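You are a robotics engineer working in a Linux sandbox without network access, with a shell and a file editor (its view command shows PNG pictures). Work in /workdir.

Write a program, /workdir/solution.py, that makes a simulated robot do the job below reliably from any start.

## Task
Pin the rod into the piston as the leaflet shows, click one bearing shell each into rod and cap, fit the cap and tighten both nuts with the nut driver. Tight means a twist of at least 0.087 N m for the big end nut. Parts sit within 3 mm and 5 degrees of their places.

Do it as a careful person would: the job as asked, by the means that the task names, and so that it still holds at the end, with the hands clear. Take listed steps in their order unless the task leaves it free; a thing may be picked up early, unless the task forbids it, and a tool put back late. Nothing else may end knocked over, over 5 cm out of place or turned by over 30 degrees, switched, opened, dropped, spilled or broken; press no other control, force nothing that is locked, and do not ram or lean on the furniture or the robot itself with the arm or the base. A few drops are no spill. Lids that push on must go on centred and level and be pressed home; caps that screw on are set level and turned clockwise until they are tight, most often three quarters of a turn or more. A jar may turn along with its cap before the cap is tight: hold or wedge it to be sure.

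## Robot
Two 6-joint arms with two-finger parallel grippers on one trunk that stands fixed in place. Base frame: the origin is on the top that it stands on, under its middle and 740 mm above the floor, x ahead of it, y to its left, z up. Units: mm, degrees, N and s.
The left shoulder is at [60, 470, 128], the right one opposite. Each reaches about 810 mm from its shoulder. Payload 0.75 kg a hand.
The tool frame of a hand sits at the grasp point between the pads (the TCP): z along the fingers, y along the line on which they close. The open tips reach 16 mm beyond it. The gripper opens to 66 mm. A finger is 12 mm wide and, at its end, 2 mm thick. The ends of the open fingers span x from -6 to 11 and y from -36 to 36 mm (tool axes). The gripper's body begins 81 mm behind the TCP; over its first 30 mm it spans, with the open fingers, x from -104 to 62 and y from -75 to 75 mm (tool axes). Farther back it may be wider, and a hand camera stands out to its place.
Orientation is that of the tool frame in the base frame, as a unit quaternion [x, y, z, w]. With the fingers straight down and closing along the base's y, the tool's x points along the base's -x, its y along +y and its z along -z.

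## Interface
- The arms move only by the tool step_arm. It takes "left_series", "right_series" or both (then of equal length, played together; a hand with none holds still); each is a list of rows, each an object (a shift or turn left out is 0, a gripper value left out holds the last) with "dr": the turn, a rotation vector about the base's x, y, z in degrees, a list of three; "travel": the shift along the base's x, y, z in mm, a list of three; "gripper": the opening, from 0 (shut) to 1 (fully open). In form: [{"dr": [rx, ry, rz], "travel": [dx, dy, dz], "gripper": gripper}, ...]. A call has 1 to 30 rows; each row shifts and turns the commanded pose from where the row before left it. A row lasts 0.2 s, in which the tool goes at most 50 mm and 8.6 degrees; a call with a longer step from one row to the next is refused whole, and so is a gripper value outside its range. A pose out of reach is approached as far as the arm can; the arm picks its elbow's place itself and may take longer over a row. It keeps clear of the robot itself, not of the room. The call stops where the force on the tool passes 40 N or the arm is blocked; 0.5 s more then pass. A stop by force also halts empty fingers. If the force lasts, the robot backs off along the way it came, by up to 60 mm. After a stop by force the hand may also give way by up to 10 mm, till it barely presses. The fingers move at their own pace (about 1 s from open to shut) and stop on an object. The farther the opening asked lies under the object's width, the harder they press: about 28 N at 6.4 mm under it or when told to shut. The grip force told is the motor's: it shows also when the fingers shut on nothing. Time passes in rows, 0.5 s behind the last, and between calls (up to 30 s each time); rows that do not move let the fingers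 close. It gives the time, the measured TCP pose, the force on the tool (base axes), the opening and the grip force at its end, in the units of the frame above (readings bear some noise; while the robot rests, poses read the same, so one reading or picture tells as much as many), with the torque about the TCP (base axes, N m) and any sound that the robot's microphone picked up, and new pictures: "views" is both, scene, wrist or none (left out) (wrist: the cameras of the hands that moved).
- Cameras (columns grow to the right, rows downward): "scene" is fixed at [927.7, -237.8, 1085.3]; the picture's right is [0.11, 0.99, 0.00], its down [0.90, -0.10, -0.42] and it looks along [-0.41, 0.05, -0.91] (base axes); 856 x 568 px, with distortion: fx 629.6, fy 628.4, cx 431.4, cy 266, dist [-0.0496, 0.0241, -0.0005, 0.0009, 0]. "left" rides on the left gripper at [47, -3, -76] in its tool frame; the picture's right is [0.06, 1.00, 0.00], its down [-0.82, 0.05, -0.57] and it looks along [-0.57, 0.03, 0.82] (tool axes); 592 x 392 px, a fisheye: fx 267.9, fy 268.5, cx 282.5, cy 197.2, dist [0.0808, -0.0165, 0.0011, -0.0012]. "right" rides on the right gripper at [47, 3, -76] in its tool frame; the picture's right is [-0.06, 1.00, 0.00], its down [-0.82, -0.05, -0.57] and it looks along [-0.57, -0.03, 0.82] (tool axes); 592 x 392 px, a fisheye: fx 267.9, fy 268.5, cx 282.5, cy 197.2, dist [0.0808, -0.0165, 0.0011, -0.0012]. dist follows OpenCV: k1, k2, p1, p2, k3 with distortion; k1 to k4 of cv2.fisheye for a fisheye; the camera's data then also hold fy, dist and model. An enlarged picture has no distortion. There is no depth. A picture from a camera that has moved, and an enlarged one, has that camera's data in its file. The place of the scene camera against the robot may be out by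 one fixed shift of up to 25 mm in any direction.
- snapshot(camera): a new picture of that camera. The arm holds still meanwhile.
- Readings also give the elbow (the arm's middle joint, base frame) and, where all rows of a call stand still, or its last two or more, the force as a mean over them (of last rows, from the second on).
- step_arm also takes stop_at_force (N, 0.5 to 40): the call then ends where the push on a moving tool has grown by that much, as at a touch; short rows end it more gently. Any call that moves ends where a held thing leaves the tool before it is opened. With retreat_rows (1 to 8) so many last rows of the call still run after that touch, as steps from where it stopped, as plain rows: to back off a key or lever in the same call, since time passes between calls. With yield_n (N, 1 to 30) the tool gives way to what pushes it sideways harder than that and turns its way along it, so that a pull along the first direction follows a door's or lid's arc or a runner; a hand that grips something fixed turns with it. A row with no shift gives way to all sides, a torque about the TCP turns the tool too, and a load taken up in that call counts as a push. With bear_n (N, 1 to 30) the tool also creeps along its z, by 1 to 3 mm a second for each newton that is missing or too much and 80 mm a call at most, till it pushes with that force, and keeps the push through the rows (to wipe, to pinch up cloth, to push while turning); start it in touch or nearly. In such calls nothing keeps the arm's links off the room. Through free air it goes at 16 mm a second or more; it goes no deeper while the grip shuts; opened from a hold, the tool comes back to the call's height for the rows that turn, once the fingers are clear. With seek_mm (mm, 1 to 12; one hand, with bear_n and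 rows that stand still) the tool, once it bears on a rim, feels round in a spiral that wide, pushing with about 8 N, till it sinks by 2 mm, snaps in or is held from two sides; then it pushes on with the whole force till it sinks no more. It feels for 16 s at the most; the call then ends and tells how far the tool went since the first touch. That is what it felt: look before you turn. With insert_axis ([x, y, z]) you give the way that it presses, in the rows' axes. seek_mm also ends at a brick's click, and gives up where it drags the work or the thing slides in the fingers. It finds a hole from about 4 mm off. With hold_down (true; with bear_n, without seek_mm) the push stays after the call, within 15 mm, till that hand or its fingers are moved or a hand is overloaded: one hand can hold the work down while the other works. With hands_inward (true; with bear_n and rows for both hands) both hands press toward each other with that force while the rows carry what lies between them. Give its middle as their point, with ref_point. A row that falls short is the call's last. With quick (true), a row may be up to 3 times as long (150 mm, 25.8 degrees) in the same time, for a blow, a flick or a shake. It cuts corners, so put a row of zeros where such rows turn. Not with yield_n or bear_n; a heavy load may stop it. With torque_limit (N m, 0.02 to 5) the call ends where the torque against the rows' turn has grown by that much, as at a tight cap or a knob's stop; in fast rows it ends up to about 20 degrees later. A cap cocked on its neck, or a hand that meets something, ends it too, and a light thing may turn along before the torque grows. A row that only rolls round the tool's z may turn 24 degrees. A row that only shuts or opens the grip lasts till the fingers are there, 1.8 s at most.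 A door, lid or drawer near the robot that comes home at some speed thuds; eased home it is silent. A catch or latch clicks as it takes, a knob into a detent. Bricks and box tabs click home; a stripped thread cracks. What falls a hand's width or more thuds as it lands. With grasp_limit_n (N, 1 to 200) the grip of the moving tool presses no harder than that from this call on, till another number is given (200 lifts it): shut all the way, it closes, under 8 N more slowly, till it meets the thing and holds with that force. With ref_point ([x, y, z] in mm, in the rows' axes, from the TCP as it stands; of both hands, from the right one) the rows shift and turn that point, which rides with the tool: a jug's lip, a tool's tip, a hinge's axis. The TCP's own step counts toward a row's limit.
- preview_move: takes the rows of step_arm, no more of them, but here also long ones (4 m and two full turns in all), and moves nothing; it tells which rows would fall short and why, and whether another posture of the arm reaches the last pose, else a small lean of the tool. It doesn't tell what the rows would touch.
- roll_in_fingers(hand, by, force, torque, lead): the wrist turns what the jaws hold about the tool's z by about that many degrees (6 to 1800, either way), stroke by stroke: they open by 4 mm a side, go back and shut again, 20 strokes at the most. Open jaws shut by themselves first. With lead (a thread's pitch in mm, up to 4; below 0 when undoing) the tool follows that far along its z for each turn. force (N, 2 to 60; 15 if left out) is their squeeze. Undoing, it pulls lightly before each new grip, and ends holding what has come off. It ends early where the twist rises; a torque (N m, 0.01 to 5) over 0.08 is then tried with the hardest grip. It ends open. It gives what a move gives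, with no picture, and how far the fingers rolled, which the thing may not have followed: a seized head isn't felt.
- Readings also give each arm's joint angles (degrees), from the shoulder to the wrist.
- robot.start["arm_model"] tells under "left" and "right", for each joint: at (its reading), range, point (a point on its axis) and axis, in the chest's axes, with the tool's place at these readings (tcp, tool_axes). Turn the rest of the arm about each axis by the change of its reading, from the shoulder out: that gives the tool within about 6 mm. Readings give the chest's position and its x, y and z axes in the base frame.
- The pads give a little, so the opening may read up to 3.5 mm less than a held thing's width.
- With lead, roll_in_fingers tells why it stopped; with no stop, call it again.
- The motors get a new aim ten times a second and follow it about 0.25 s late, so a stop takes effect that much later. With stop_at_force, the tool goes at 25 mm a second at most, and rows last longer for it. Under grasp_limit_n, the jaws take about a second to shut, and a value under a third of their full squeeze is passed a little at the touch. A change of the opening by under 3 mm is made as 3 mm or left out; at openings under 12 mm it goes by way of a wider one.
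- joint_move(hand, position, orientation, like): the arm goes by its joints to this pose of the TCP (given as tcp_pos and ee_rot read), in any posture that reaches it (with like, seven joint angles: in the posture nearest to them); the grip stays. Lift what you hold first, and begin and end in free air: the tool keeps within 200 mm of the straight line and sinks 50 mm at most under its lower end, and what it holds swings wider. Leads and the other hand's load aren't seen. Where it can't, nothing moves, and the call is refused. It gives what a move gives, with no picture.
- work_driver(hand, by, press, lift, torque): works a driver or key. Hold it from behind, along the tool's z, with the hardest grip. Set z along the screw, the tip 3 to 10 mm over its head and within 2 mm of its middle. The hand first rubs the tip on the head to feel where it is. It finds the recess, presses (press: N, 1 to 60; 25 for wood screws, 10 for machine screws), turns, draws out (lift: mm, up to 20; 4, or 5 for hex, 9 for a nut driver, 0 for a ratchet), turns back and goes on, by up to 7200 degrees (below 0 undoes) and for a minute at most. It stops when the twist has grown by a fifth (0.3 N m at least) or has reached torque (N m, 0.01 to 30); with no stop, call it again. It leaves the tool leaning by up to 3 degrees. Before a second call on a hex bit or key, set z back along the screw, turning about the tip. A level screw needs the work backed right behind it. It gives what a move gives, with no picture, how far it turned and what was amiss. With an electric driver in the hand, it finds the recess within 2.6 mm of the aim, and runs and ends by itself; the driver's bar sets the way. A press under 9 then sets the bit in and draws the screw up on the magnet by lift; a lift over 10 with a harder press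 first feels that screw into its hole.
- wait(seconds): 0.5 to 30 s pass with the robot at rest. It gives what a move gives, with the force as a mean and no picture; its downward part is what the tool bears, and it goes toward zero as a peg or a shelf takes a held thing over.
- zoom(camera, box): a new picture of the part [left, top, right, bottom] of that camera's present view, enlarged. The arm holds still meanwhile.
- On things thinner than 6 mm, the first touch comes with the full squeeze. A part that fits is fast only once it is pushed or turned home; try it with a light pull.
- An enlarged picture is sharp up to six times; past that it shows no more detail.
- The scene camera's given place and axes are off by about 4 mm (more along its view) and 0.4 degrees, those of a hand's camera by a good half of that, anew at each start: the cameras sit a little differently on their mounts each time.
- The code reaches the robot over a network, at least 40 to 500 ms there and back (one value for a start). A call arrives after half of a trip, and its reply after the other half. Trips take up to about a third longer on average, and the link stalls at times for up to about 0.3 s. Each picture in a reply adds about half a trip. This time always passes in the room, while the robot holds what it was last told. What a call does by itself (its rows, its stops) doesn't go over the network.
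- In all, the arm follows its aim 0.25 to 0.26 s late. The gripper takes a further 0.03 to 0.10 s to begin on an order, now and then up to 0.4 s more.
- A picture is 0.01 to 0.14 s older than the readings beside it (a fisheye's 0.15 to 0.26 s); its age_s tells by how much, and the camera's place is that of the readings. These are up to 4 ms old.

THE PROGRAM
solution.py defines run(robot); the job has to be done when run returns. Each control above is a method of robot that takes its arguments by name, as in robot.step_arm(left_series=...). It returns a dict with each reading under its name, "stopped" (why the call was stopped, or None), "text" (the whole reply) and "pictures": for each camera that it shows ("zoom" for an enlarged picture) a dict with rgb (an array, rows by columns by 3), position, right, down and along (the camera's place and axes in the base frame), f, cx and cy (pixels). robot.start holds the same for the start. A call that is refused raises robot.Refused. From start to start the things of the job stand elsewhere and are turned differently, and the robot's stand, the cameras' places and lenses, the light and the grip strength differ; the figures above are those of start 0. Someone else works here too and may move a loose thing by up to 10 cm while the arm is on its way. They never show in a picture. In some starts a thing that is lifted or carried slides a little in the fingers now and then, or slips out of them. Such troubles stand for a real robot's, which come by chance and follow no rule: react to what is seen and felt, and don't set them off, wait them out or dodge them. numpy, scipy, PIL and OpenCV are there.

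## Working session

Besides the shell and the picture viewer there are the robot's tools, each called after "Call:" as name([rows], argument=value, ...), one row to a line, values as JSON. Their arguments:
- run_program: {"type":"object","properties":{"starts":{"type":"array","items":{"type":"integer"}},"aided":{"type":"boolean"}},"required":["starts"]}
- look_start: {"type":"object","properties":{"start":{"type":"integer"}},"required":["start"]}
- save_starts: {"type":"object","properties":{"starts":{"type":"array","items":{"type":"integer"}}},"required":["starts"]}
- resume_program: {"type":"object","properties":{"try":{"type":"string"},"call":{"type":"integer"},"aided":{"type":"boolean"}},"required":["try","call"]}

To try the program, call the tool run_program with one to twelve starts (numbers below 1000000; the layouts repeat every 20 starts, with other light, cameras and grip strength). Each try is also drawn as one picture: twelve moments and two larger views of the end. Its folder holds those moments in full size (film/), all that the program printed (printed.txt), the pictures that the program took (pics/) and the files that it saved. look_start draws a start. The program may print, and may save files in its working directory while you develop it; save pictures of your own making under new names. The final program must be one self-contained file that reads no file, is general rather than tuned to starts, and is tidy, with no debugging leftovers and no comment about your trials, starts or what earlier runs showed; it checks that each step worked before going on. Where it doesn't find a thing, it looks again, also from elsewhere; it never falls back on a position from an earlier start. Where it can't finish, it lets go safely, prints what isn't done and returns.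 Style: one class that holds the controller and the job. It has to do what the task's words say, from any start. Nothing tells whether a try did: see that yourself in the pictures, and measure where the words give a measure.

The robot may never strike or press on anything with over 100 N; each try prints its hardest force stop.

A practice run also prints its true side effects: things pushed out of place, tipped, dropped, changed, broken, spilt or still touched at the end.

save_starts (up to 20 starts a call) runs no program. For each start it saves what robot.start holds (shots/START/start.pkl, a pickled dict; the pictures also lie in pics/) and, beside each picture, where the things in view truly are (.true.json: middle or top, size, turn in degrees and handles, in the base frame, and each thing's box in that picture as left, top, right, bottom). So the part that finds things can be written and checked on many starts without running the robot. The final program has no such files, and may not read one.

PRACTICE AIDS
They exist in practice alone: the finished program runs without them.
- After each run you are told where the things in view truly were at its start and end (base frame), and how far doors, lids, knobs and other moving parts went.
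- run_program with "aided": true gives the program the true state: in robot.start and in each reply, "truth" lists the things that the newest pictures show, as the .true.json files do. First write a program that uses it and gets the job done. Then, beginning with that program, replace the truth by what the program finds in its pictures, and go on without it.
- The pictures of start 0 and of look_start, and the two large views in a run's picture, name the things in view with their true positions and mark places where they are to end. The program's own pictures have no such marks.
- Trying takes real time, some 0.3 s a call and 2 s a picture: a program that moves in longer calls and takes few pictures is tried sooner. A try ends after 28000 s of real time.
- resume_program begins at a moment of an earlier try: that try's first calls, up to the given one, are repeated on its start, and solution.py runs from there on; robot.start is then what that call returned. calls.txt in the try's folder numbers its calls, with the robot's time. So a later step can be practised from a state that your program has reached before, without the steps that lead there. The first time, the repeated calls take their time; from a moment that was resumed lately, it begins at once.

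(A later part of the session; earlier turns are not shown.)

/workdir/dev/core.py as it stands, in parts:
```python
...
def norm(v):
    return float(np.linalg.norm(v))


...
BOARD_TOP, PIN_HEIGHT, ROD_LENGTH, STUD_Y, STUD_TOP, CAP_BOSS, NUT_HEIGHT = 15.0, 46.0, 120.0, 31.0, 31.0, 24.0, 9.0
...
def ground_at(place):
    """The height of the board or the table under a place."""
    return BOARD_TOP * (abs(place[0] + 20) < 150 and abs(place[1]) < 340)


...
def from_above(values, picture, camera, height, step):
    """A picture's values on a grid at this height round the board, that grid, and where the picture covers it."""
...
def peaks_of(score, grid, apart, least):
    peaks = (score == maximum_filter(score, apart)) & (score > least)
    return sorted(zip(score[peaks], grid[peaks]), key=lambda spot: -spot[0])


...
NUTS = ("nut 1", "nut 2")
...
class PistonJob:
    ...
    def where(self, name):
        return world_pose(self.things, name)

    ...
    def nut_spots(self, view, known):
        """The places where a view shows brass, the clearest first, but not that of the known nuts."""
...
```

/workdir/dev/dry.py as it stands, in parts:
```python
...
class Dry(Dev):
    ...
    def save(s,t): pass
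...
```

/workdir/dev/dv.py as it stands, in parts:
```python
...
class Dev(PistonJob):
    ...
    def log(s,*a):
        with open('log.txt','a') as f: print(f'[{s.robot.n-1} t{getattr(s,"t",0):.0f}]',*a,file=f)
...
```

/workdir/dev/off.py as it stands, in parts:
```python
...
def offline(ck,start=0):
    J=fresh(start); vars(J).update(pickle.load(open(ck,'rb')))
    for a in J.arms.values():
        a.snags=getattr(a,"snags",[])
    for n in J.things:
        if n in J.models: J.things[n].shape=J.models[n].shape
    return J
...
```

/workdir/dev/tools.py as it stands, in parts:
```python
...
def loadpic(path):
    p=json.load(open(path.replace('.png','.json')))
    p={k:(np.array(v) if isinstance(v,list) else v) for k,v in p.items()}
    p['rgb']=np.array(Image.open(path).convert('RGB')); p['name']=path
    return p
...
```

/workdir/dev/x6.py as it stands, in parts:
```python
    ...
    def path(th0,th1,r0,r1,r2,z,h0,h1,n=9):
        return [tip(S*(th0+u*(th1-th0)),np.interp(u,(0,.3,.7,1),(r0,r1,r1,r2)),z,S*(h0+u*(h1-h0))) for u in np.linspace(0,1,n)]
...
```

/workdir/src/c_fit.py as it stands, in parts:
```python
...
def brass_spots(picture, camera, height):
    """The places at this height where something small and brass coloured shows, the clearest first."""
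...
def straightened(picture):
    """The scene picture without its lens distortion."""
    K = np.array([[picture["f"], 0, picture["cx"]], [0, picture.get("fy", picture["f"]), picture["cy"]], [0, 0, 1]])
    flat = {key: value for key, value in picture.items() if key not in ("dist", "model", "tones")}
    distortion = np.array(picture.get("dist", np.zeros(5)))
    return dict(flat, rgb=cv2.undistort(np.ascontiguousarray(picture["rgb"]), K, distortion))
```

Call:
run_program(starts=[64,66,68,69,71,73,74,75])

```text
start 64: the program ran to its end; ended at 2086 s after 1266 calls; force stops 0; side effects: none; picture: runs/069_start64/film.png
truly, at the start (base frame, mm): forged piston rod middle [485.0, -130.0, 100.0], turned 90.0 degrees; wrist pin middle [615.0, -120.0, 35.0], turned 90.0 degrees; big end cap middle [485.0, 190.0, 34.0], turned 90.0 degrees; bearing shell middle [615.0, -240.0, 35.0], turned 90.0 degrees; bearing shell middle [515.0, -240.0, 35.0], turned 90.0 degrees; big end nut middle [423.0, 219.0, 20.0], turned -119.0 degrees; big end nut middle [568.0, 191.0, 20.0], turned -89.0 degrees; mailer leaflet middle [233.0, -860.0, 173.0], turned 90.0 degrees; piston leaflet middle [206.0, 124.0, 133.0], turned 101.0 degrees; cylinder head leaflet middle [27.0, -860.0, 173.0], turned 90.0 degrees; stubby nut driver middle [575.0, 310.0, 64.0], turned 90.0 degrees; piston parts board middle [535.0, 30.0, 81.0], turned 90.0 degrees; slipper piston middle [555.0, 30.0, 41.0], turned 90.0 degrees
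truly, at the end (base frame, mm): forged piston rod middle [556.0, 30.0, 113.0], turned 90.0 degrees; big end cap middle [556.0, 28.0, 180.0], turned -90.0 degrees; bearing shell middle [556.0, 28.0, 177.0], turned -90.0 degrees; bearing shell middle [556.0, 29.0, 154.0], turned 89.0 degrees; big end nut middle [556.0, 59.0, 194.0], turned -168.0 degrees; big end nut middle [555.0, -3.0, 193.0], turned -33.0 degrees; piston leaflet middle [206.0, 124.0, 133.0], turned 101.0 degrees; stubby nut driver middle [575.0, 310.0, 64.0], turned -31.0 degrees
Trouble: the nut 1 is not where it should be.
Trouble: there is no free way for the left arm.
The rod is pinned into the piston, both shells and the cap are in, and both nuts are tight.

start 66: the program ran to its end; ended at 1568 s after 1121 calls; force stops 0; side effects: none; picture: runs/069_start66/film.png
truly, at the start (base frame, mm): forged piston rod middle [485.0, -130.0, 100.0], turned 90.0 degrees; wrist pin middle [615.0, -120.0, 35.0], turned 90.0 degrees; big end cap middle [485.0, 190.0, 34.0], turned 90.0 degrees; bearing shell middle [615.0, -240.0, 35.0], turned 90.0 degrees; bearing shell middle [515.0, -240.0, 35.0], turned 90.0 degrees; big end nut middle [523.0, 273.0, 20.0], turned 137.0 degrees; big end nut middle [420.0, -43.0, 20.0], turned 40.0 degrees; piston leaflet middle [231.0, -62.0, 133.0], turned 95.0 degrees; piston parts board middle [535.0, 30.0, 81.0], turned 90.0 degrees; slipper piston middle [555.0, 30.0, 41.0], turned 90.0 degrees; stubby nut driver middle [575.0, 310.0, 64.0], turned 90.0 degrees
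truly, at the end (base frame, mm): forged piston rod middle [555.0, 30.0, 113.0], turned 89.0 degrees; big end cap middle [554.0, 30.0, 180.0], turned -91.0 degrees; bearing shell middle [554.0, 30.0, 177.0], turned -91.0 degrees; bearing shell middle [555.0, 30.0, 154.0], turned 88.0 degrees; big end nut middle [555.0, 61.0, 194.0], turned 126.0 degrees; big end nut middle [554.0, -1.0, 194.0], turned 109.0 degrees; stubby nut driver middle [575.0, 310.0, 64.0], turned 76.0 degrees; piston leaflet middle [231.0, -62.0, 133.0], turned 95.0 degrees
Trouble: the right hand is held back.
The rod is pinned into the piston, both shells and the cap are in, and both nuts are tight.

start 68: the program ran to its end; ended at 1561 s after 1070 calls; force stops 0; side effects: none; picture: runs/069_start68/film.png
truly, at the start (base frame, mm): forged piston rod middle [485.0, -130.0, 100.0], turned 90.0 degrees; wrist pin middle [615.0, -120.0, 35.0], turned 90.0 degrees; big end cap middle [485.0, 190.0, 34.0], turned 90.0 degrees; bearing shell middle [615.0, -240.0, 35.0], turned 90.0 degrees; bearing shell middle [515.0, -240.0, 35.0], turned 90.0 degrees; big end nut middle [493.0, 260.0, 20.0], turned -132.0 degrees; big end nut middle [458.0, 118.0, 20.0], turned -163.0 degrees; mailer leaflet middle [234.0, -860.0, 173.0], turned 90.0 degrees; piston leaflet middle [198.0, 94.0, 133.0], turned 94.0 degrees; piston parts board middle [535.0, 30.0, 81.0], turned 90.0 degrees; slipper piston middle [555.0, 30.0, 41.0], turned 90.0 degrees; cylinder head leaflet middle [28.0, -860.0, 173.0], turned 90.0 degrees; stubby nut driver middle [575.0, 310.0, 64.0], turned 90.0 degrees
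truly, at the end (base frame, mm): forged piston rod middle [555.0, 30.0, 113.0], turned 90.0 degrees; big end cap middle [555.0, 29.0, 180.0], turned -90.0 degrees; bearing shell middle [555.0, 29.0, 177.0], turned -90.0 degrees; bearing shell middle [555.0, 29.0, 154.0], turned 89.0 degrees; big end nut middle [555.0, 59.0, 194.0], turned -116.0 degrees; big end nut middle [555.0, -3.0, 193.0], turned 178.0 degrees; stubby nut driver middle [574.0, 310.0, 64.0], turned 14.0 degrees; piston leaflet middle [198.0, 94.0, 133.0], turned 94.0 degrees
The rod is pinned into the piston, both shells and the cap are in, and both nuts are tight.

start 69: the program ran to its end; ended at 1944 s after 1339 calls; force stops 0; side effects: none; picture: runs/069_start69/film.png
truly, at the start (base frame, mm): forged piston rod middle [485.0, -180.0, 100.0], turned 90.0 degrees; wrist pin middle [615.0, -170.0, 35.0], turned 90.0 degrees; big end cap middle [485.0, 140.0, 34.0], turned 90.0 degrees; bearing shell middle [615.0, -290.0, 35.0], turned 90.0 degrees; bearing shell middle [515.0, -290.0, 35.0], turned 90.0 degrees; big end nut middle [439.0, -3.0, 20.0], turned -80.0 degrees; big end nut middle [434.0, 139.0, 20.0], turned -79.0 degrees; mailer leaflet middle [233.0, -910.0, 173.0], turned 90.0 degrees; piston leaflet middle [212.0, -110.0, 133.0], turned 91.0 degrees; cylinder head leaflet middle [27.0, -910.0, 173.0], turned 90.0 degrees; piston parts board middle [535.0, -20.0, 81.0], turned 90.0 degrees; slipper piston middle [555.0, -20.0, 41.0], turned 90.0 degrees; stubby nut driver middle [575.0, 260.0, 64.0], turned 90.0 degrees
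truly, at the end (base frame, mm): forged piston rod middle [555.0, -21.0, 113.0], turned 90.0 degrees; big end cap middle [555.0, -22.0, 180.0], turned -90.0 degrees; bearing shell middle [555.0, -22.0, 177.0], turned -91.0 degrees; bearing shell middle [555.0, -22.0, 154.0], turned 89.0 degrees; big end nut middle [555.0, -54.0, 193.0], turned -56.0 degrees; big end nut middle [556.0, 8.0, 194.0], turned -4.0 degrees; piston leaflet middle [212.0, -110.0, 133.0], turned 91.0 degrees; stubby nut driver middle [575.0, 259.0, 64.0], turned 7.0 degrees
Trouble: the piston slipped out of the fingers.
Trouble: the cap slipped out of the fingers.
Trouble: the fingers missed the cap.
Trouble: the driver does not go into its holder.
Trouble: the driver does not go into its holder.
The rod is pinned into the piston, both shells and the cap are in, and both nuts are tight.

start 71: the program crashed; ended at 727 s after 547 calls; force stops 0; side effects: none; picture: runs/069_start71/film.png
truly, at the start (base frame, mm): forged piston rod middle [435.0, -230.0, 100.0], turned 90.0 degrees; wrist pin middle [565.0, -220.0, 35.0], turned 90.0 degrees; big end cap middle [435.0, 90.0, 34.0], turned 90.0 degrees; bearing shell middle [565.0, -340.0, 35.0], turned 90.0 degrees; bearing shell middle [465.0, -340.0, 35.0], turned 90.0 degrees; big end nut middle [531.0, 128.0, 20.0], turned 174.0 degrees; piston leaflet middle [164.0, -115.0, 133.0], turned 90.0 degrees; piston parts board middle [485.0, -70.0, 81.0], turned 90.0 degrees; slipper piston middle [505.0, -70.0, 41.0], turned 90.0 degrees; stubby nut driver middle [525.0, 210.0, 64.0], turned 90.0 degrees
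truly, at the end (base frame, mm): forged piston rod middle [506.0, -70.0, 113.0], turned 90.0 degrees; wrist pin middle [506.0, -70.0, 46.0], turned 90.0 degrees; big end cap middle [505.0, -69.0, 180.0], turned -90.0 degrees; bearing shell middle [505.0, -69.0, 177.0], turned -90.0 degrees; bearing shell middle [506.0, -70.0, 154.0], turned 91.0 degrees; big end nut middle [506.0, -38.0, 199.0], turned -162.0 degrees; slipper piston middle [506.0, -71.0, 41.0], turned -90.0 degrees; piston parts board middle [485.0, -70.0, 81.0], turned 90.0 degrees; stubby nut driver middle [525.0, 210.0, 64.0], turned 90.0 degrees; piston leaflet middle [164.0, -115.0, 133.0], turned 90.0 degrees
Traceback (most recent call last):
  File "solution.py", line 2940, in run
    Dev(Rec(robot)).run()
    ~~~~~~~~~~~~~~~~~~~^^
  File "solution.py", line 2806, in run
    if self.attempt(step, 8):
       ~~~~~~~~~~~~^^^^^^^^^
  File "solution.py", line 2913, in attempt
    r=super().attempt(logged,tries)
  File "solution.py", line 2794, in attempt
    return step()
  File "solution.py", line 2910, in logged
    try: return step()
                ~~~~^^
  File "solution.py", line 2584, in start_nut
    side, _ = self.fetch(name, [20 * Z], self.stud(end, STUD_TOP) @ spin(2, range(0, 60, 10)), [15 * Z])
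              ~~~~~~~~~~^^^^^^^^^^^^^^^^^^^^^^^^^^^^^^^^^^^^^^^^^^^^^^^^^^^^^^^^^^^^^^^^^^^^^^^^^^^^^^^^
  File "solution.py", line 2118, in fetch
    self.locate(name)
    ~~~~~~~~~~~^^^^^^
  File "solution.py", line 2934, in locate
    l=name in s.lost; super().locate(name)
                      ~~~~~~~~~~~~~~^^^^^^
  File "solution.py", line 2216, in locate
    if self.holder(name) and not self.find_in_hand(name):
       ~~~~~~~~~~~^^^^^^
  File "solution.py", line 1264, in holder
    return next((side for side in SIDES if side in lineage(self.things, name)), None)
  File "solution.py", line 1264, in <genexpr>
    return next((side for side in SIDES if side in lineage(self.things, name)), None)
                                                   ~~~~~~~^^^^^^^^^^^^^^^^^^^
  File "solution.py", line 518, in lineage
    return [] if name is None else [name] + lineage(things, things[name].parent)
                                                            ~~~~~~^^^^^^
KeyError: 'nut 2'

start 73: the program ran to its end; ended at 1659 s after 1080 calls; force stops 0; side effects: none; picture: runs/069_start73/film.png
truly, at the start (base frame, mm): forged piston rod middle [485.0, -130.0, 100.0], turned 90.0 degrees; wrist pin middle [615.0, -120.0, 35.0], turned 90.0 degrees; big end cap middle [485.0, 190.0, 34.0], turned 90.0 degrees; bearing shell middle [615.0, -240.0, 35.0], turned 90.0 degrees; bearing shell middle [515.0, -240.0, 35.0], turned 90.0 degrees; big end nut middle [393.0, 117.0, 20.0], turned -2.0 degrees; big end nut middle [454.0, 106.0, 20.0], turned -135.0 degrees; mailer leaflet middle [234.0, -860.0, 173.0], turned 90.0 degrees; piston leaflet middle [217.0, 35.0, 133.0], turned 89.0 degrees; cylinder head leaflet middle [28.0, -860.0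, 173.0], turned 90.0 degrees; piston parts board middle [535.0, 30.0, 81.0], turned 90.0 degrees; slipper piston middle [555.0, 30.0, 41.0], turned 90.0 degrees; stubby nut driver middle [575.0, 310.0, 64.0], turned 90.0 degrees
truly, at the end (base frame, mm): forged piston rod middle [556.0, 29.0, 113.0], turned 90.0 degrees; big end cap middle [556.0, 28.0, 180.0], turned 89.0 degrees; bearing shell middle [556.0, 28.0, 177.0], turned 89.0 degrees; bearing shell middle [556.0, 29.0, 154.0], turned 88.0 degrees; big end nut middle [556.0, 59.0, 194.0], turned 18.0 degrees; big end nut middle [556.0, -3.0, 193.0], turned -98.0 degrees; stubby nut driver middle [575.0, 310.0, 64.0], turned 105.0 degrees; piston leaflet middle [217.0, 35.0, 133.0], turned 89.0 degrees
The rod is pinned into the piston, both shells and the cap are in, and both nuts are tight.

start 74: the program ran to its end; ended at 1632 s after 1136 calls; force stops 0; side effects: none; picture: runs/069_start74/film.png
truly, at the start (base frame, mm): forged piston rod middle [485.0, -130.0, 100.0], turned 90.0 degrees; wrist pin middle [615.0, -120.0, 35.0], turned 90.0 degrees; big end cap middle [485.0, 190.0, 34.0], turned 90.0 degrees; bearing shell middle [615.0, -240.0, 35.0], turned 90.0 degrees; bearing shell middle [515.0, -240.0, 35.0], turned 90.0 degrees; big end nut middle [470.0, 260.0, 20.0], turned -13.0 degrees; big end nut middle [558.0, 222.0, 20.0], turned 73.0 degrees; piston leaflet middle [229.0, 100.0, 133.0], turned 98.0 degrees; mailer leaflet middle [233.0, -860.0, 173.0], turned 90.0 degrees; piston parts board middle [535.0, 30.0, 81.0], turned 90.0 degrees; slipper piston middle [555.0, 30.0, 41.0], turned 90.0 degrees; stubby nut driver middle [575.0,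 310.0, 64.0], turned 90.0 degrees; cylinder head leaflet middle [27.0, -860.0, 173.0], turned 90.0 degrees
truly, at the end (base frame, mm): forged piston rod middle [555.0, 30.0, 113.0], turned 90.0 degrees; big end cap middle [555.0, 28.0, 180.0], turned -89.0 degrees; bearing shell middle [555.0, 28.0, 177.0], turned -90.0 degrees; bearing shell middle [555.0, 29.0, 154.0], turned 90.0 degrees; big end nut middle [555.0, 59.0, 194.0], turned 5.0 degrees; big end nut middle [555.0, -3.0, 193.0], turned 90.0 degrees; piston leaflet middle [229.0, 101.0, 133.0], turned 98.0 degrees; stubby nut driver middle [575.0, 310.0, 64.0], turned 31.0 degrees
Trouble: the piston slipped out of the fingers.
Trouble: the shell 1 slipped out of the fingers.
The rod is pinned into the piston, both shells and the cap are in, and both nuts are tight.

start 75: the program ran to its end; ended at 1421 s after 973 calls; force stops 0; side effects: none; picture: runs/069_start75/film.png
truly, at the start (base frame, mm): forged piston rod middle [435.0, -180.0, 100.0], turned 90.0 degrees; wrist pin middle [565.0, -170.0, 35.0], turned 90.0 degrees; big end cap middle [435.0, 140.0, 34.0], turned 90.0 degrees; bearing shell middle [565.0, -290.0, 35.0], turned 90.0 degrees; bearing shell middle [465.0, -290.0, 35.0], turned 90.0 degrees; big end nut middle [385.0, 1.0, 20.0], turned -99.0 degrees; big end nut middle [599.0, -18.0, 20.0], turned -78.0 degrees; piston leaflet middle [177.0, 22.0, 133.0], turned 95.0 degrees; piston parts board middle [485.0, -20.0, 81.0], turned 90.0 degrees; slipper piston middle [505.0, -20.0, 41.0], turned 90.0 degrees; stubby nut driver middle [525.0, 260.0, 64.0], turned 90.0 degrees
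truly, at the end (base frame, mm): forged piston rod middle [506.0, -21.0, 113.0], turned 90.0 degrees; big end cap middle [506.0, -22.0, 180.0], turned -91.0 degrees; bearing shell middle [506.0, -22.0, 177.0], turned -90.0 degrees; bearing shell middle [506.0, -21.0, 154.0], turned 90.0 degrees; big end nut middle [506.0, 9.0, 194.0], turned -59.0 degrees; big end nut middle [506.0, -53.0, 193.0], turned -19.0 degrees; stubby nut driver middle [525.0, 259.0, 64.0], turned 57.0 degrees; piston leaflet middle [177.0, 22.0, 133.0], turned 95.0 degrees
Trouble: the nut 1 is not where it should be.
The rod is pinned into the piston, both shells and the cap are in, and both nuts are tight.
```

```bash
cd /workdir; for r in runs/069_*; do echo "## $r"; grep -E "TROUBLE|SOUND|STOP|FAIL|located|NONE" $r/log.txt | grep -v snap | cut -c1-200 | head -30; done; ls runs/069_start71 | grep -v look_
```

```text
## runs/069_start64
[58 t100] look right FAIL piston:0.42/254 board:0.45/13 0.4s
[90 t158] look right FAIL piston:0.59/347 board:0.89/274 0.6s
[146 t239] look left FAIL board:0.81/184 rod:0.12/46 1.0s
[279 t443] look left FAIL piston:0.30/134 board:0.82/220 pin:0.97/92 0.5s
[507 t784] located nut 1 [-132.54  189.49   15.03    0.01   -0.01    2.2 ]
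[512 t795] look left FAIL board:0.00/0 nut 1:0.00/0 0.7s
[514 t795] look left FAIL board:1.00/2 nut 1:0.00/0 0.8s
[517 t799] look left scene FAIL board:0.84/163 nut 1:0.01/3 1.6s
[519 t799] look left scene FAIL board:0.84/162 nut 1:0.01/3 1.6s
[521 t799] TROUBLE Unfinished('the nut 1 is not where it should be') miss_thing:1231 < expect:1895 < grasp:1870 < fetch:2128 < start_nut:2584
[538 t838] located nut 1 [-76.8  214.24  15.03   0.    -0.03  -0.26]
[626 t957] located nut 2 [ 13.2  161.53  15.04   0.04  -0.01 -29.02]
[726 t1098] look left scene FAIL board:0.91/852 driver:0.47/188 cap:0.84/292 rod:0.85/93 1.3s
[902 t1460] look left FAIL driver:0.44/97 board:0.83/24 0.4s
[905 t1460] TROUBLE Unfinished('there is no free way for the left arm') check:1227 < travel:1777 < travel:2900 < seat_driver:2650 < tighten:2672
[951 t1575] look left scene FAIL driver:0.47/126 board:0.92/716 cap:0.90/169 rod:0.98/42 1.1s
[1190 t2020] look left FAIL driver:0.50/104 board:0.94/220 0.4s
## runs/069_start66
[259 t332] look left FAIL board:0.91/183 piston:0.57/136 pin:0.96/150 0.3s
[281 t352] look left FAIL board:0.89/251 piston:0.28/133 pin:0.99/94 0.7s
[314 t392] TROUBLE Unfinished('the right hand is held back') settle:1720 < settle:2884 < grasp:1877 < fetch:2128 < lay_shell:2479
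[348 t437] look left FAIL board:0.74/232 shell 2:0.48/111 0.6s
[553 t694] located nut 2 [-32.6  243.08  15.05   0.03  -0.01  16.97]
[635 t787] located nut 1 [-135.27  -72.44   15.08    0.      0.01  -20.5 ]
[681 t835] look left scene FAIL board:0.81/714 nut 1:0.93/154 cap:0.47/312 rod:0.69/177 1.5s
## runs/069_start68
[261 t340] look left FAIL piston:0.25/122 board:0.94/239 pin:0.96/95 0.6s
[480 t610] located nut 1 [-62.63 229.94  15.05   0.07  -0.   -11.97]
[527 t669] located nut 2 [-97.15  88.03  15.04  -0.02  -0.03  17.18]
## runs/069_start69
[19 t34] look right FAIL piston:0.44/43 shell 2:0.43/19 board:0.48/339 rod:0.35/63 cap:1.00/4 shell 1:0.22/8 pin:0.52/15 1.6s
[58 t88] STOP stopped in row 22 (left hand): the held thing left the tool; the commanded pose is now the measured one
[58 t88] TROUBLE Unfinished('the piston slipped out of the fingers') miss_thing:1231 < take_in:1222 < take_in:2859 < play:1575 < follow:1613
[72 t106] located piston [-86.16 259.01   0.2    0.12   0.1   84.52]
[266 t374] look left scene FAIL piston:0.57/478 rod:0.51/315 pin:0.92/143 board:0.90/1434 1.3s
[353 t472] look right scene FAIL rod:0.53/328 shell 2:0.66/194 board:0.94/1220 0.9s
[493 t670] STOP stopped in row 12 (right hand): the held thing left the tool; the commanded pose is now the measured one
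[493 t670] TROUBLE Unfinished('the cap slipped out of the fingers') miss_thing:1231 < take_in:1222 < take_in:2859 < play:1575 < follow:1613
[513 t700] located cap [ -76.06  142.84   25.01 -110.47   29.46  110.35]
[518 t710] look left FAIL cap:0.45/126 board:0.64/49 0.5s
[525 t717] TROUBLE Unfinished('the fingers missed the cap') grasp:1885 < fetch:2128 < fit_cap:2520 < logged:2910
[570 t780] look right scene FAIL rod:0.59/277 cap:0.95/699 board:0.91/1027 0.9s
[603 t818] located nut 1 [-120.96  159.3    15.07   -0.01    0.01  -17.74]
[657 t884] located nut 2 [-115.99   17.82   15.03   -0.      0.    -20.49]
[762 t1006] look left scene FAIL driver:0.54/194 rod:0.92/280 cap:0.91/486 board:0.91/674 1.2s
[920 t1350] look right FAIL  0.1s
[940 t1371] look right scene FAIL driver:0.44/152 rod:0.85/259 cap:0.89/377 board:0.89/677 1.4s
[970 t1402] look right scene FAIL driver:0.57/218 rod:0.84/216 cap:0.94/357 board:0.92/687 1.4s
[1203 t1832] TROUBLE Unfinished('the driver does not go into its holder') stow_driver:2730 < logged:2910
[1261 t1882] TROUBLE Unfinished('the driver does not go into its holder') stow_driver:2730 < logged:2910
## runs/069_start71
[162 t232] look left scene FAIL board:0.88/1143 piston:0.84/268 rod:0.35/251 0.9s
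[471 t640] located nut 1 [ 25.38 198.29  15.02   0.05  -0.04  -6.88]
[546 t726] TROUBLE KeyError('nut 2') lineage:518 < <genexpr>:1264 < holder:1264 < locate:2216 < locate:2934
## runs/069_start73
[269 t377] look left FAIL pin:0.98/91 piston:0.32/150 board:0.85/231 0.7s
[478 t658] located nut 1 [-162.21   87.9    15.05   -0.02   -0.04   -1.93]
[522 t715] located nut 2 [-100.96   76.23   15.05    0.     -0.03  -14.5 ]
## runs/069_start74
[52 t68] STOP stopped (right hand): the held thing left the tool; the commanded pose is now the measured one
[52 t68] TROUBLE Unfinished('the piston slipped out of the fingers') miss_thing:1231 < take_in:1222 < take_in:2859 < command:1622 < move:1635
[66 t85] located piston [-23.28   4.13  14.03   0.01   0.03   0.57]
[129 t181] look right FAIL piston:0.48/289 board:0.87/193 0.5s
[206 t278] look left scene FAIL piston:0.83/465 board:0.90/1542 rod:0.36/305 1.0s
[299 t388] look left scene FAIL piston:0.40/263 board:0.92/1402 pin:0.97/168 rod:0.29/110 1.0s
[386 t474] look right scene FAIL rod:0.87/477 board:0.94/1306 shell 2:0.60/144 0.6s
[433 t531] STOP stopped in row 4 (right hand): the held thing left the tool; the commanded pose is now the measured one
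[433 t531] TROUBLE Unfinished('the shell 1 slipped out of the fingers') miss_thing:1231 < take_in:1222 < take_in:2859 < play:1575 < follow:1613
[451 t560] located shell 1 [  13.23 -272.41   25.19 -118.06   17.89  118.02]
[469 t582] look right FAIL shell 1:0.46/76 board:0.52/36 0.4s
[477 t595] look left FAIL shell 1:0.15/37 board:0.92/293 0.5s
[591 t740] located nut 1 [-85.2  230.59  15.06   0.04  -0.01 -13.06]
[640 t801] located nut 2 [  2.21 192.2   15.09   0.04  -0.04  13.04]
## runs/069_start75
[19 t28] look right FAIL board:0.55/395 rod:0.29/50 shell 2:0.40/19 cap:1.00/5 pin:0.69/22 driver:0.92/22 piston:0.44/42 shell 1:0.31/11 1.5s
[260 t327] look left FAIL board:0.68/186 pin:0.91/86 piston:0.28/133 0.6s
[468 t579] located nut 2 [-119.59   21.71   15.04    0.01   -0.04  -39.29]
[513 t634] located nut 1 [ 93.86   2.53  15.08   0.05  -0.03 -18.23]
[513 t634] choose nut 1 NONE 0.0 0.1s
[518 t644] look right FAIL board:0.33/27 nut 1:0.00/0 0.7s
[520 t644] look right FAIL board:0.40/33 nut 1:0.00/0 0.9s
[523 t647] look right scene FAIL board:0.83/605 nut 1:0.00/0 1.6s
[525 t647] look right scene FAIL board:0.83/605 nut 1:0.00/0 2.0s
[527 t647] TROUBLE Unfinished('the nut 1 is not where it should be') miss_thing:1231 < expect:1895 < grasp:1870 < shift_nut:2173 < shift_nut:2930
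[546 t696] located nut 1 [ 83.68  60.82  15.02  -0.07   0.01 -19.33]
[546 t696] choose nut 1 NONE 0.0 0.1s
[581 t754] located nut 1 [-108.06  105.75   15.06   -0.02    0.06  -44.37]
[667 t842] look left scene FAIL board:0.87/901 cap:0.91/438 rod:0.69/79 driver:0.50/247 1.3s
calls.pkl
calls.txt
ck_s1.pkl
ck_s2.pkl
ck_s3.pkl
ck_s4.pkl
ck_s5.pkl
ck_s6.pkl
ck_s7.pkl
ck_s8.pkl
ck_s9.pkl
film
film.png
log.txt
moves.pkl
pics
printed.txt
solution.py
```

View /workdir/runs/069_start71/film.png

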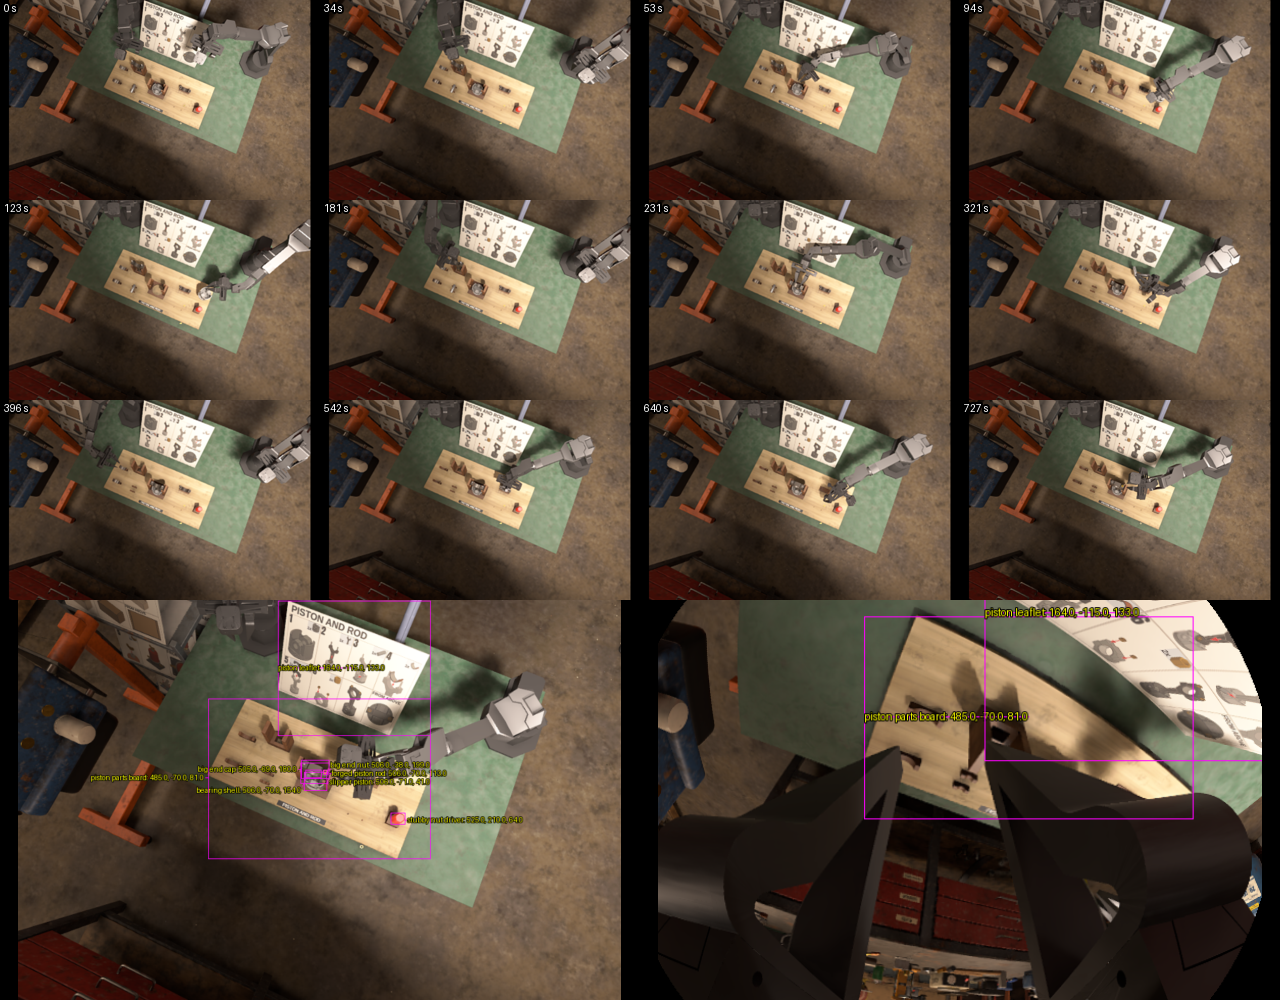

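```bash
cd /workdir; grep -n "def brass_spots" -A26 src/c_fit.py; grep -n "def ground_at" -B2 -A6 src/*.py; grep -n "GROUND_BOXES =" -A3 src/*.py; cat dev/off.py | head -30; ls runs/069_start71/pics | head -8; python - <<'E'
from PIL import Image
import glob
f=sorted(glob.glob('/workdir/runs/069_start71/pics/*_scene.png'))
print(f[:4],len(f))
a=Image.open(f[0]); b=a.crop((230,100,620,390)).resize((1170,870),Image.LANCZOS); b.save('/workdir/pics/m.png')
E
```

```text
226:def brass_spots(picture, camera, height):
227-    """The places at this height where something small and brass coloured shows, the clearest first."""
228-    red, green, blue = np.log(picture["rgb"].astype(np.float32) + 10).transpose(2, 0, 1)
229-    brass = green - blue - 2 * np.maximum(red - green - 0.38, 0) - np.maximum(green - red, 0)
230-    flat, grid, inside = from_above(brass, picture, camera, height, 1.5)
231-    flat = cv2.GaussianBlur(flat, (0, 0), 1.5)
232-    score = flat - cv2.morphologyEx(flat, cv2.MORPH_OPEN, cv2.getStructuringElement(cv2.MORPH_ELLIPSE, (17, 17)))
233-    board = (np.abs(grid[..., 0] + 20) < 145) & (np.abs(grid[..., 1]) < 325)
234-    return peaks_of(np.minimum(score, flat - np.median(flat[board])) * inside, grid, 11, 0.3)
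235-
236-
237-def changed_spots(picture, earlier, camera, known):
238-    """The places where a picture differs from an earlier one, clearest first, apart from the known sets of points."""
239-    now, before = edge_image(picture), edge_image(earlier)
240-    before = before * np.median(now / before, (0, 1))
241-    change = np.maximum(now - cv2.dilate(before, np.ones((3, 3))), cv2.erode(before, np.ones((3, 3))) - now).max(2)
242-    change = np.clip(change / 10 - 0.7, 0, 1).astype(np.float32)
243-    for points in known:
244-        cv2.fillConvexPoly(change, cv2.convexHull(project(picture, apply(inv(camera), points)).astype(np.int32)), 0)
245-    flat, grid, inside = from_above(change, picture, camera, 20, 3)
246-    return peaks_of(cv2.GaussianBlur(flat * inside, (0, 0), 4), grid, 25, 0.06)
247-
248-
249-def straightened(picture):
250-    """The scene picture without its lens distortion."""
251-    K = np.array([[picture["f"], 0, picture["cx"]], [0, picture.get("fy", picture["f"]), picture["cy"]], [0, 0, 1]])
252-    flat = {key: value for key, value in picture.items() if key not in ("dist", "model", "tones")}
src/b_models.py-14-
src/b_models.py-15-
src/b_models.py:16:def ground_at(place):
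src/b_models.py-17-    """The height of the board or the table under a place."""
src/b_models.py-18-    return BOARD_TOP * (abs(place[0] + 20) < 150 and abs(place[1]) < 340)
src/b_models.py-19-
src/b_models.py-20-
src/b_models.py-21-def both_sides(outline):
src/b_models.py-22-    outline = np.array(outline, float)
src/b_models.py:13:GROUND_BOXES = np.array([(-900, 900, -1200, 1200, -100, 0), (-170, 130, -340, 340, 0, BOARD_TOP)])
src/b_models.py-14-
src/b_models.py-15-
src/b_models.py-16-def ground_at(place):
"""offline job from a checkpoint or a saved start"""
from dv import *
class Fake:
    n=0
    class Refused(Exception): pass
    def __init__(s,start): s.start=start
    def snapshot(s,camera): return s.start
def fresh(start):
    os.chdir('/tmp'); J=Dev(Fake(pickle.load(open(f'/workdir/shots/{start}/start.pkl','rb')))); J.log=lambda *a:print(*a); return J
def offline(ck,start=0):
    J=fresh(start); vars(J).update(pickle.load(open(ck,'rb')))
    for a in J.arms.values():
        a.snags=getattr(a,"snags",[])
    for n in J.things:
        if n in J.models: J.things[n].shape=J.models[n].shape
    return J
def layout(k):
    """surveyed and parked"""
    f=f'/workdir/dev/cache/lay{k}.pkl'
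    if not os.path.exists(f):
        J=fresh(k); v=J.view('scene'); J.find_board(v); J.find_leaflet(v); J.spot_nuts(v); print([J.where(n)[:3,3] for n in NUTS if n in J.things]); os.makedirs('/workdir/dev/cache',exist_ok=True)
        pickle.dump((J.where('leaflet'),J.things['scene camera'].pose,J.arms['left'].base),open(f,'wb'))
    J=fresh(k); L,C,B=pickle.load(open(f,'rb'))
    J.things['leaflet']=Record(pose=L,parent=None,shape=J.models['leaflet'].shape); J.put('scene camera',C,spread(1,0.1))
    B=inv(BOARD[k])
    for side in SIDES: J.arms[side].base=B; J.note_posture(side,PARKING[side].copy())
    return J
def why(J,side,T,gap,name):
    a=J.arms[side]; B=J.surroundings(side,(OTHER[side],name)); q=J.posture(side,T)
    r=np.minimum(q-JOINT_RANGE[:,0],JOINT_RANGE[:,1]-q)
000_left.json
000_left.png
000_right.json
000_right.png
000_scene.json
000_scene.png
001_scene.json
001_scene.png
['/workdir/runs/069_start71/pics/000_scene.png', '/workdir/runs/069_start71/pics/001_scene.png', '/workdir/runs/069_start71/pics/037_scene.png', '/workdir/runs/069_start71/pics/192_scene.png'] 4
```

View /workdir/pics/m.png

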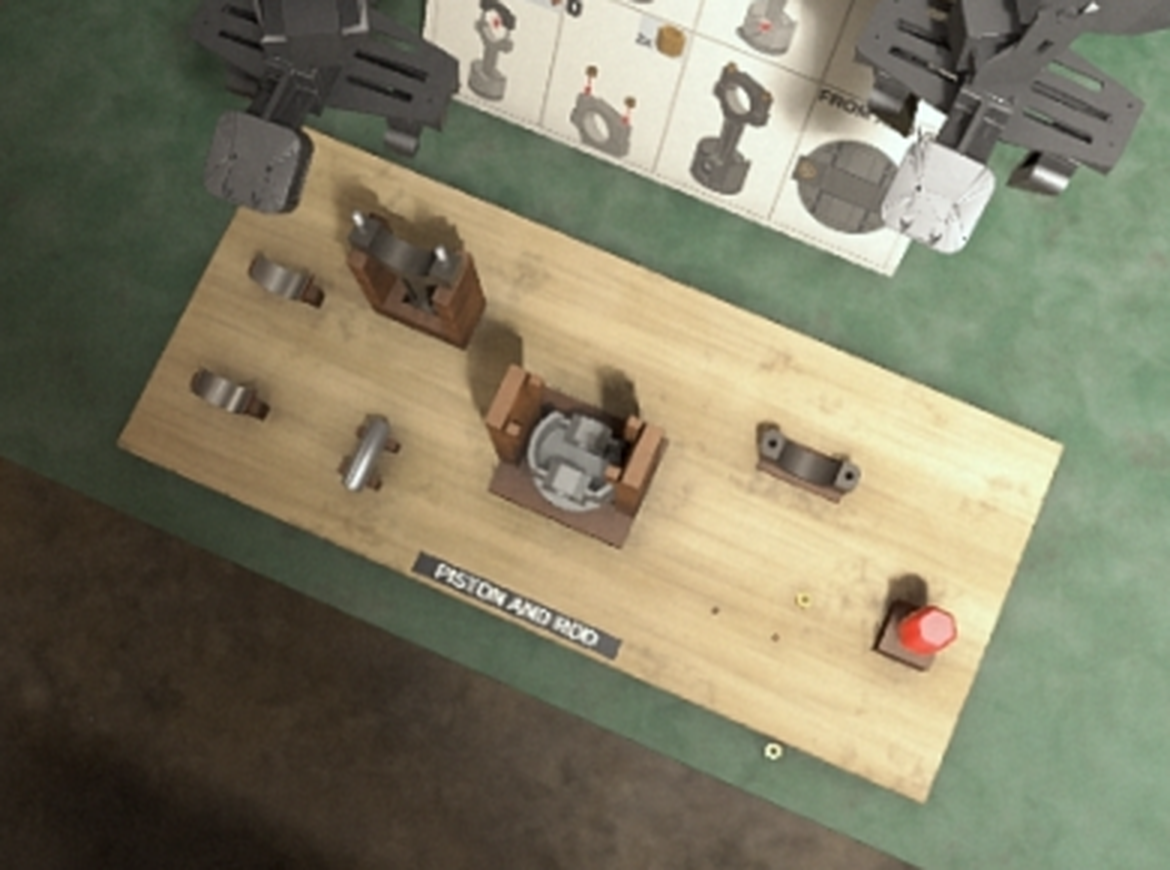

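```bash
cd /workdir; grep -n "def from_above" -A16 src/c_fit.py; grep -n "def peaks_of" -A10 src/c_fit.py; cat > /tmp/p54.py <<'E'
import sys; sys.path.insert(0,'/workdir/dev')
from off import *
J=offline('/workdir/runs/069_start71/ck_s1.pkl')
print({n:J.where(n)[:3,3] for n in NUTS if n in J.things})
for f in ('001','037','192'):
    p=loadpic(f'/workdir/runs/069_start71/pics/{f}_scene.png'); p=straightened(p)
    cam=J.where('scene camera')
    for g in (BOARD_TOP,0): print(f,g,[(round(float(s),2),pl.round()) for s,pl in brass_spots(p,cam,g+5)][:6])
    print(J.nut_spots(Record(picture=p,carrier='scene camera'),{'nut 1'}))
E
python /tmp/p54.py
```

```text
211:def from_above(values, picture, camera, height, step):
212-    """A picture's values on a grid at this height round the board, that grid, and where the picture covers it."""
213-    grid = np.stack(np.meshgrid(np.arange(-420, 175, step), np.arange(-600, 600, step), [height]), -1)[:, :, 0]
214-    local = apply(inv(camera), grid)
215-    pixels = project(picture, local).reshape(*grid.shape[:2], 2).astype(np.float32)
216-    pixels[unit(local)[..., 2] < 0.5] = -9
217-    inside = ((pixels > 2) & (pixels < np.array(values.shape[::-1]) - 3)).all(2)
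218-    return cv2.remap(values, pixels, None, cv2.INTER_LINEAR, borderMode=cv2.BORDER_REPLICATE), grid, inside
219-
220-
221-def peaks_of(score, grid, apart, least):
222-    peaks = (score == maximum_filter(score, apart)) & (score > least)
223-    return sorted(zip(score[peaks], grid[peaks]), key=lambda spot: -spot[0])
224-
225-
226-def brass_spots(picture, camera, height):
227-    """The places at this height where something small and brass coloured shows, the clearest first."""
221:def peaks_of(score, grid, apart, least):
222-    peaks = (score == maximum_filter(score, apart)) & (score > least)
223-    return sorted(zip(score[peaks], grid[peaks]), key=lambda spot: -spot[0])
224-
225-
226-def brass_spots(picture, camera, height):
227-    """The places at this height where something small and brass coloured shows, the clearest first."""
228-    red, green, blue = np.log(picture["rgb"].astype(np.float32) + 10).transpose(2, 0, 1)
229-    brass = green - blue - 2 * np.maximum(red - green - 0.38, 0) - np.maximum(green - red, 0)
230-    flat, grid, inside = from_above(brass, picture, camera, height, 1.5)
231-    flat = cv2.GaussianBlur(flat, (0, 0), 1.5)
{'nut 1': array([ 24. , 193.5,  15. ])}
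001 15.0 []
001 0 []
[]
037 15.0 []
037 0 []
[]
192 15.0 []
192 0 []
[]
```

```bash
cd /workdir; cat > /tmp/p55.py <<'E'
import sys; sys.path.insert(0,'/workdir/dev')
from off import *
def spots(picture,camera,height,least):
    red, green, blue = np.log(picture["rgb"].astype(np.float32) + 10).transpose(2, 0, 1)
    brass = green - blue - 2 * np.maximum(red - green - 0.38, 0) - np.maximum(green - red, 0)
    flat, grid, inside = from_above(brass, picture, camera, height, 1.5)
    flat = cv2.GaussianBlur(flat, (0, 0), 1.5)
    score = flat - cv2.morphologyEx(flat, cv2.MORPH_OPEN, cv2.getStructuringElement(cv2.MORPH_ELLIPSE, (17, 17)))
    board = (np.abs(grid[..., 0] + 20) < 145) & (np.abs(grid[..., 1]) < 325)
    near = (np.abs(grid[..., 0] + 20) < 156) & (np.abs(grid[..., 1]) < 346)
    base=np.where(near,np.median(flat[board]),np.median(flat[~near&inside]))
    return peaks_of(np.minimum(score, flat - base) * inside, grid, 11, least)
for run in sorted(glob.glob('/workdir/runs/069_start*'))+sorted(glob.glob('/workdir/runs/068_start*')):
    J=offline(run+'/ck_s1.pkl')
    nuts=[J.where(n)[:3,3] for n in NUTS if n in J.things]
    if '71' in run: nuts.append(np.array([150,235,0]))
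    p=J.backdrop.picture; cam=J.where('scene camera')
    S=[(s,pl) for g in (BOARD_TOP,0) for s,pl in spots(p,cam,g+5,0.08) if ground_at(pl)==g]
    S.sort(key=lambda x:-x[0])
    print(run[-11:],' '.join(('*' if min(norm((pl-n)[:2]) for n in nuts)<18 else '')+'%.2f(%d,%d)'%(s,*pl[:2]) for s,pl in S[:9]))
E
python /tmp/p55.py
```

```text
069_start64 *0.85(-133,187) *0.74(12,159) 0.31(-373,10) 0.17(76,-132) 0.14(-303,39) 0.14(-420,189) 0.14(-309,-7) 0.14(-37,-240) 0.13(-349,261)
069_start66 *0.95(-138,-76) 0.28(-403,-243) 0.24(-420,-256) 0.18(-186,-390) *0.17(-36,247) 0.17(-325,-244) 0.16(-309,-187) 0.15(-133,-372) 0.15(76,-130)
069_start68 *0.70(-63,232) *0.59(-99,90) 0.28(-393,88) 0.24(4,262) 0.24(-51,-28) 0.19(-58,72) 0.16(24,267) 0.16(-30,73) 0.15(36,262)
069_start69 *0.70(-123,160) *0.59(-118,18) 0.26(-379,-87) 0.22(-49,-30) 0.20(30,262) 0.19(13,265) 0.17(-58,72) 0.16(-46,82) 0.16(-33,84)
069_start71 0.25(-363,-75) 0.16(-37,-61) 0.14(174,-543) 0.14(3,-69) 0.13(-22,-63) *0.13(25,199) 0.13(-300,-87) 0.13(-46,16) 0.12(63,-243)
069_start73 *0.56(-171,90) *0.55(-163,87) *0.49(-102,76) 0.27(-372,-3) 0.24(-37,52) 0.18(33,262) 0.17(-9,46) 0.15(-57,-34) 0.15(-16,-36)
069_start74 *0.77(-87,228) *0.75(1,190) 0.30(-379,-18) 0.14(-39,-240) 0.13(-177,-285) 0.12(76,-135) 0.12(63,-253) 0.12(-36,-258) 0.12(-145,-214)
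069_start75 *0.77(93,-1) *0.72(-120,22) 0.31(-370,-87) 0.15(76,-132) 0.14(63,-240) 0.14(-108,-355) 0.14(-37,-244) 0.13(-103,-372) 0.13(-306,118)
068_start53 *0.51(-102,78) *0.49(-163,88) 0.27(-364,27) 0.24(-54,-19) 0.20(10,264) 0.20(25,262) 0.18(-63,-196) 0.17(-300,-12) 0.17(-124,-109)
068_start58 *0.94(0,172) *0.92(-51,241) 0.15(-382,-156) 0.15(-385,78) 0.14(-360,-91) 0.13(-405,61) 0.13(-420,145) 0.13(-399,157) 0.12(-102,-600)
068_start59 *0.39(-124,-57) *0.36(13,172) 0.24(-346,-34) 0.15(-51,-196) 0.14(-51,-165) 0.14(-3,52) 0.13(-282,-48) 0.13(-87,120) 0.12(-288,-85)
068_start60 *0.63(-99,235) *0.53(-162,78) 0.25(-337,-90) 0.15(-273,-103) 0.15(-286,-144) 0.15(33,261) 0.14(-51,-142) 0.14(-36,-243) 0.14(-9,52)
068_start61 *0.71(-136,42) *0.67(-99,94) 0.25(-343,108) 0.17(-346,1) 0.17(-282,48) 0.16(-333,166) 0.16(-316,199) 0.15(-267,85) 0.15(-37,42)
068_start62 *1.03(10,163) *1.01(-66,96) 0.16(-378,-201) 0.15(-352,-148) 0.13(-343,16) 0.13(-354,87) 0.13(-357,6) 0.13(-339,96) 0.13(-33,-237)
068_start67 *0.50(-138,82) *0.49(-33,-124) 0.23(-333,81) 0.15(-9,55) 0.13(-280,18) 0.13(-55,-36) 0.13(-54,-198) 0.13(-256,-133) 0.12(-268,54)
068_start70 *1.02(-114,-94) *0.98(-156,-28) 0.30(-381,-111) 0.27(-373,-99) 0.16(-298,-127) 0.15(-282,-81) 0.15(-157,-348) 0.14(-352,0) 0.14(-369,-43)
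```

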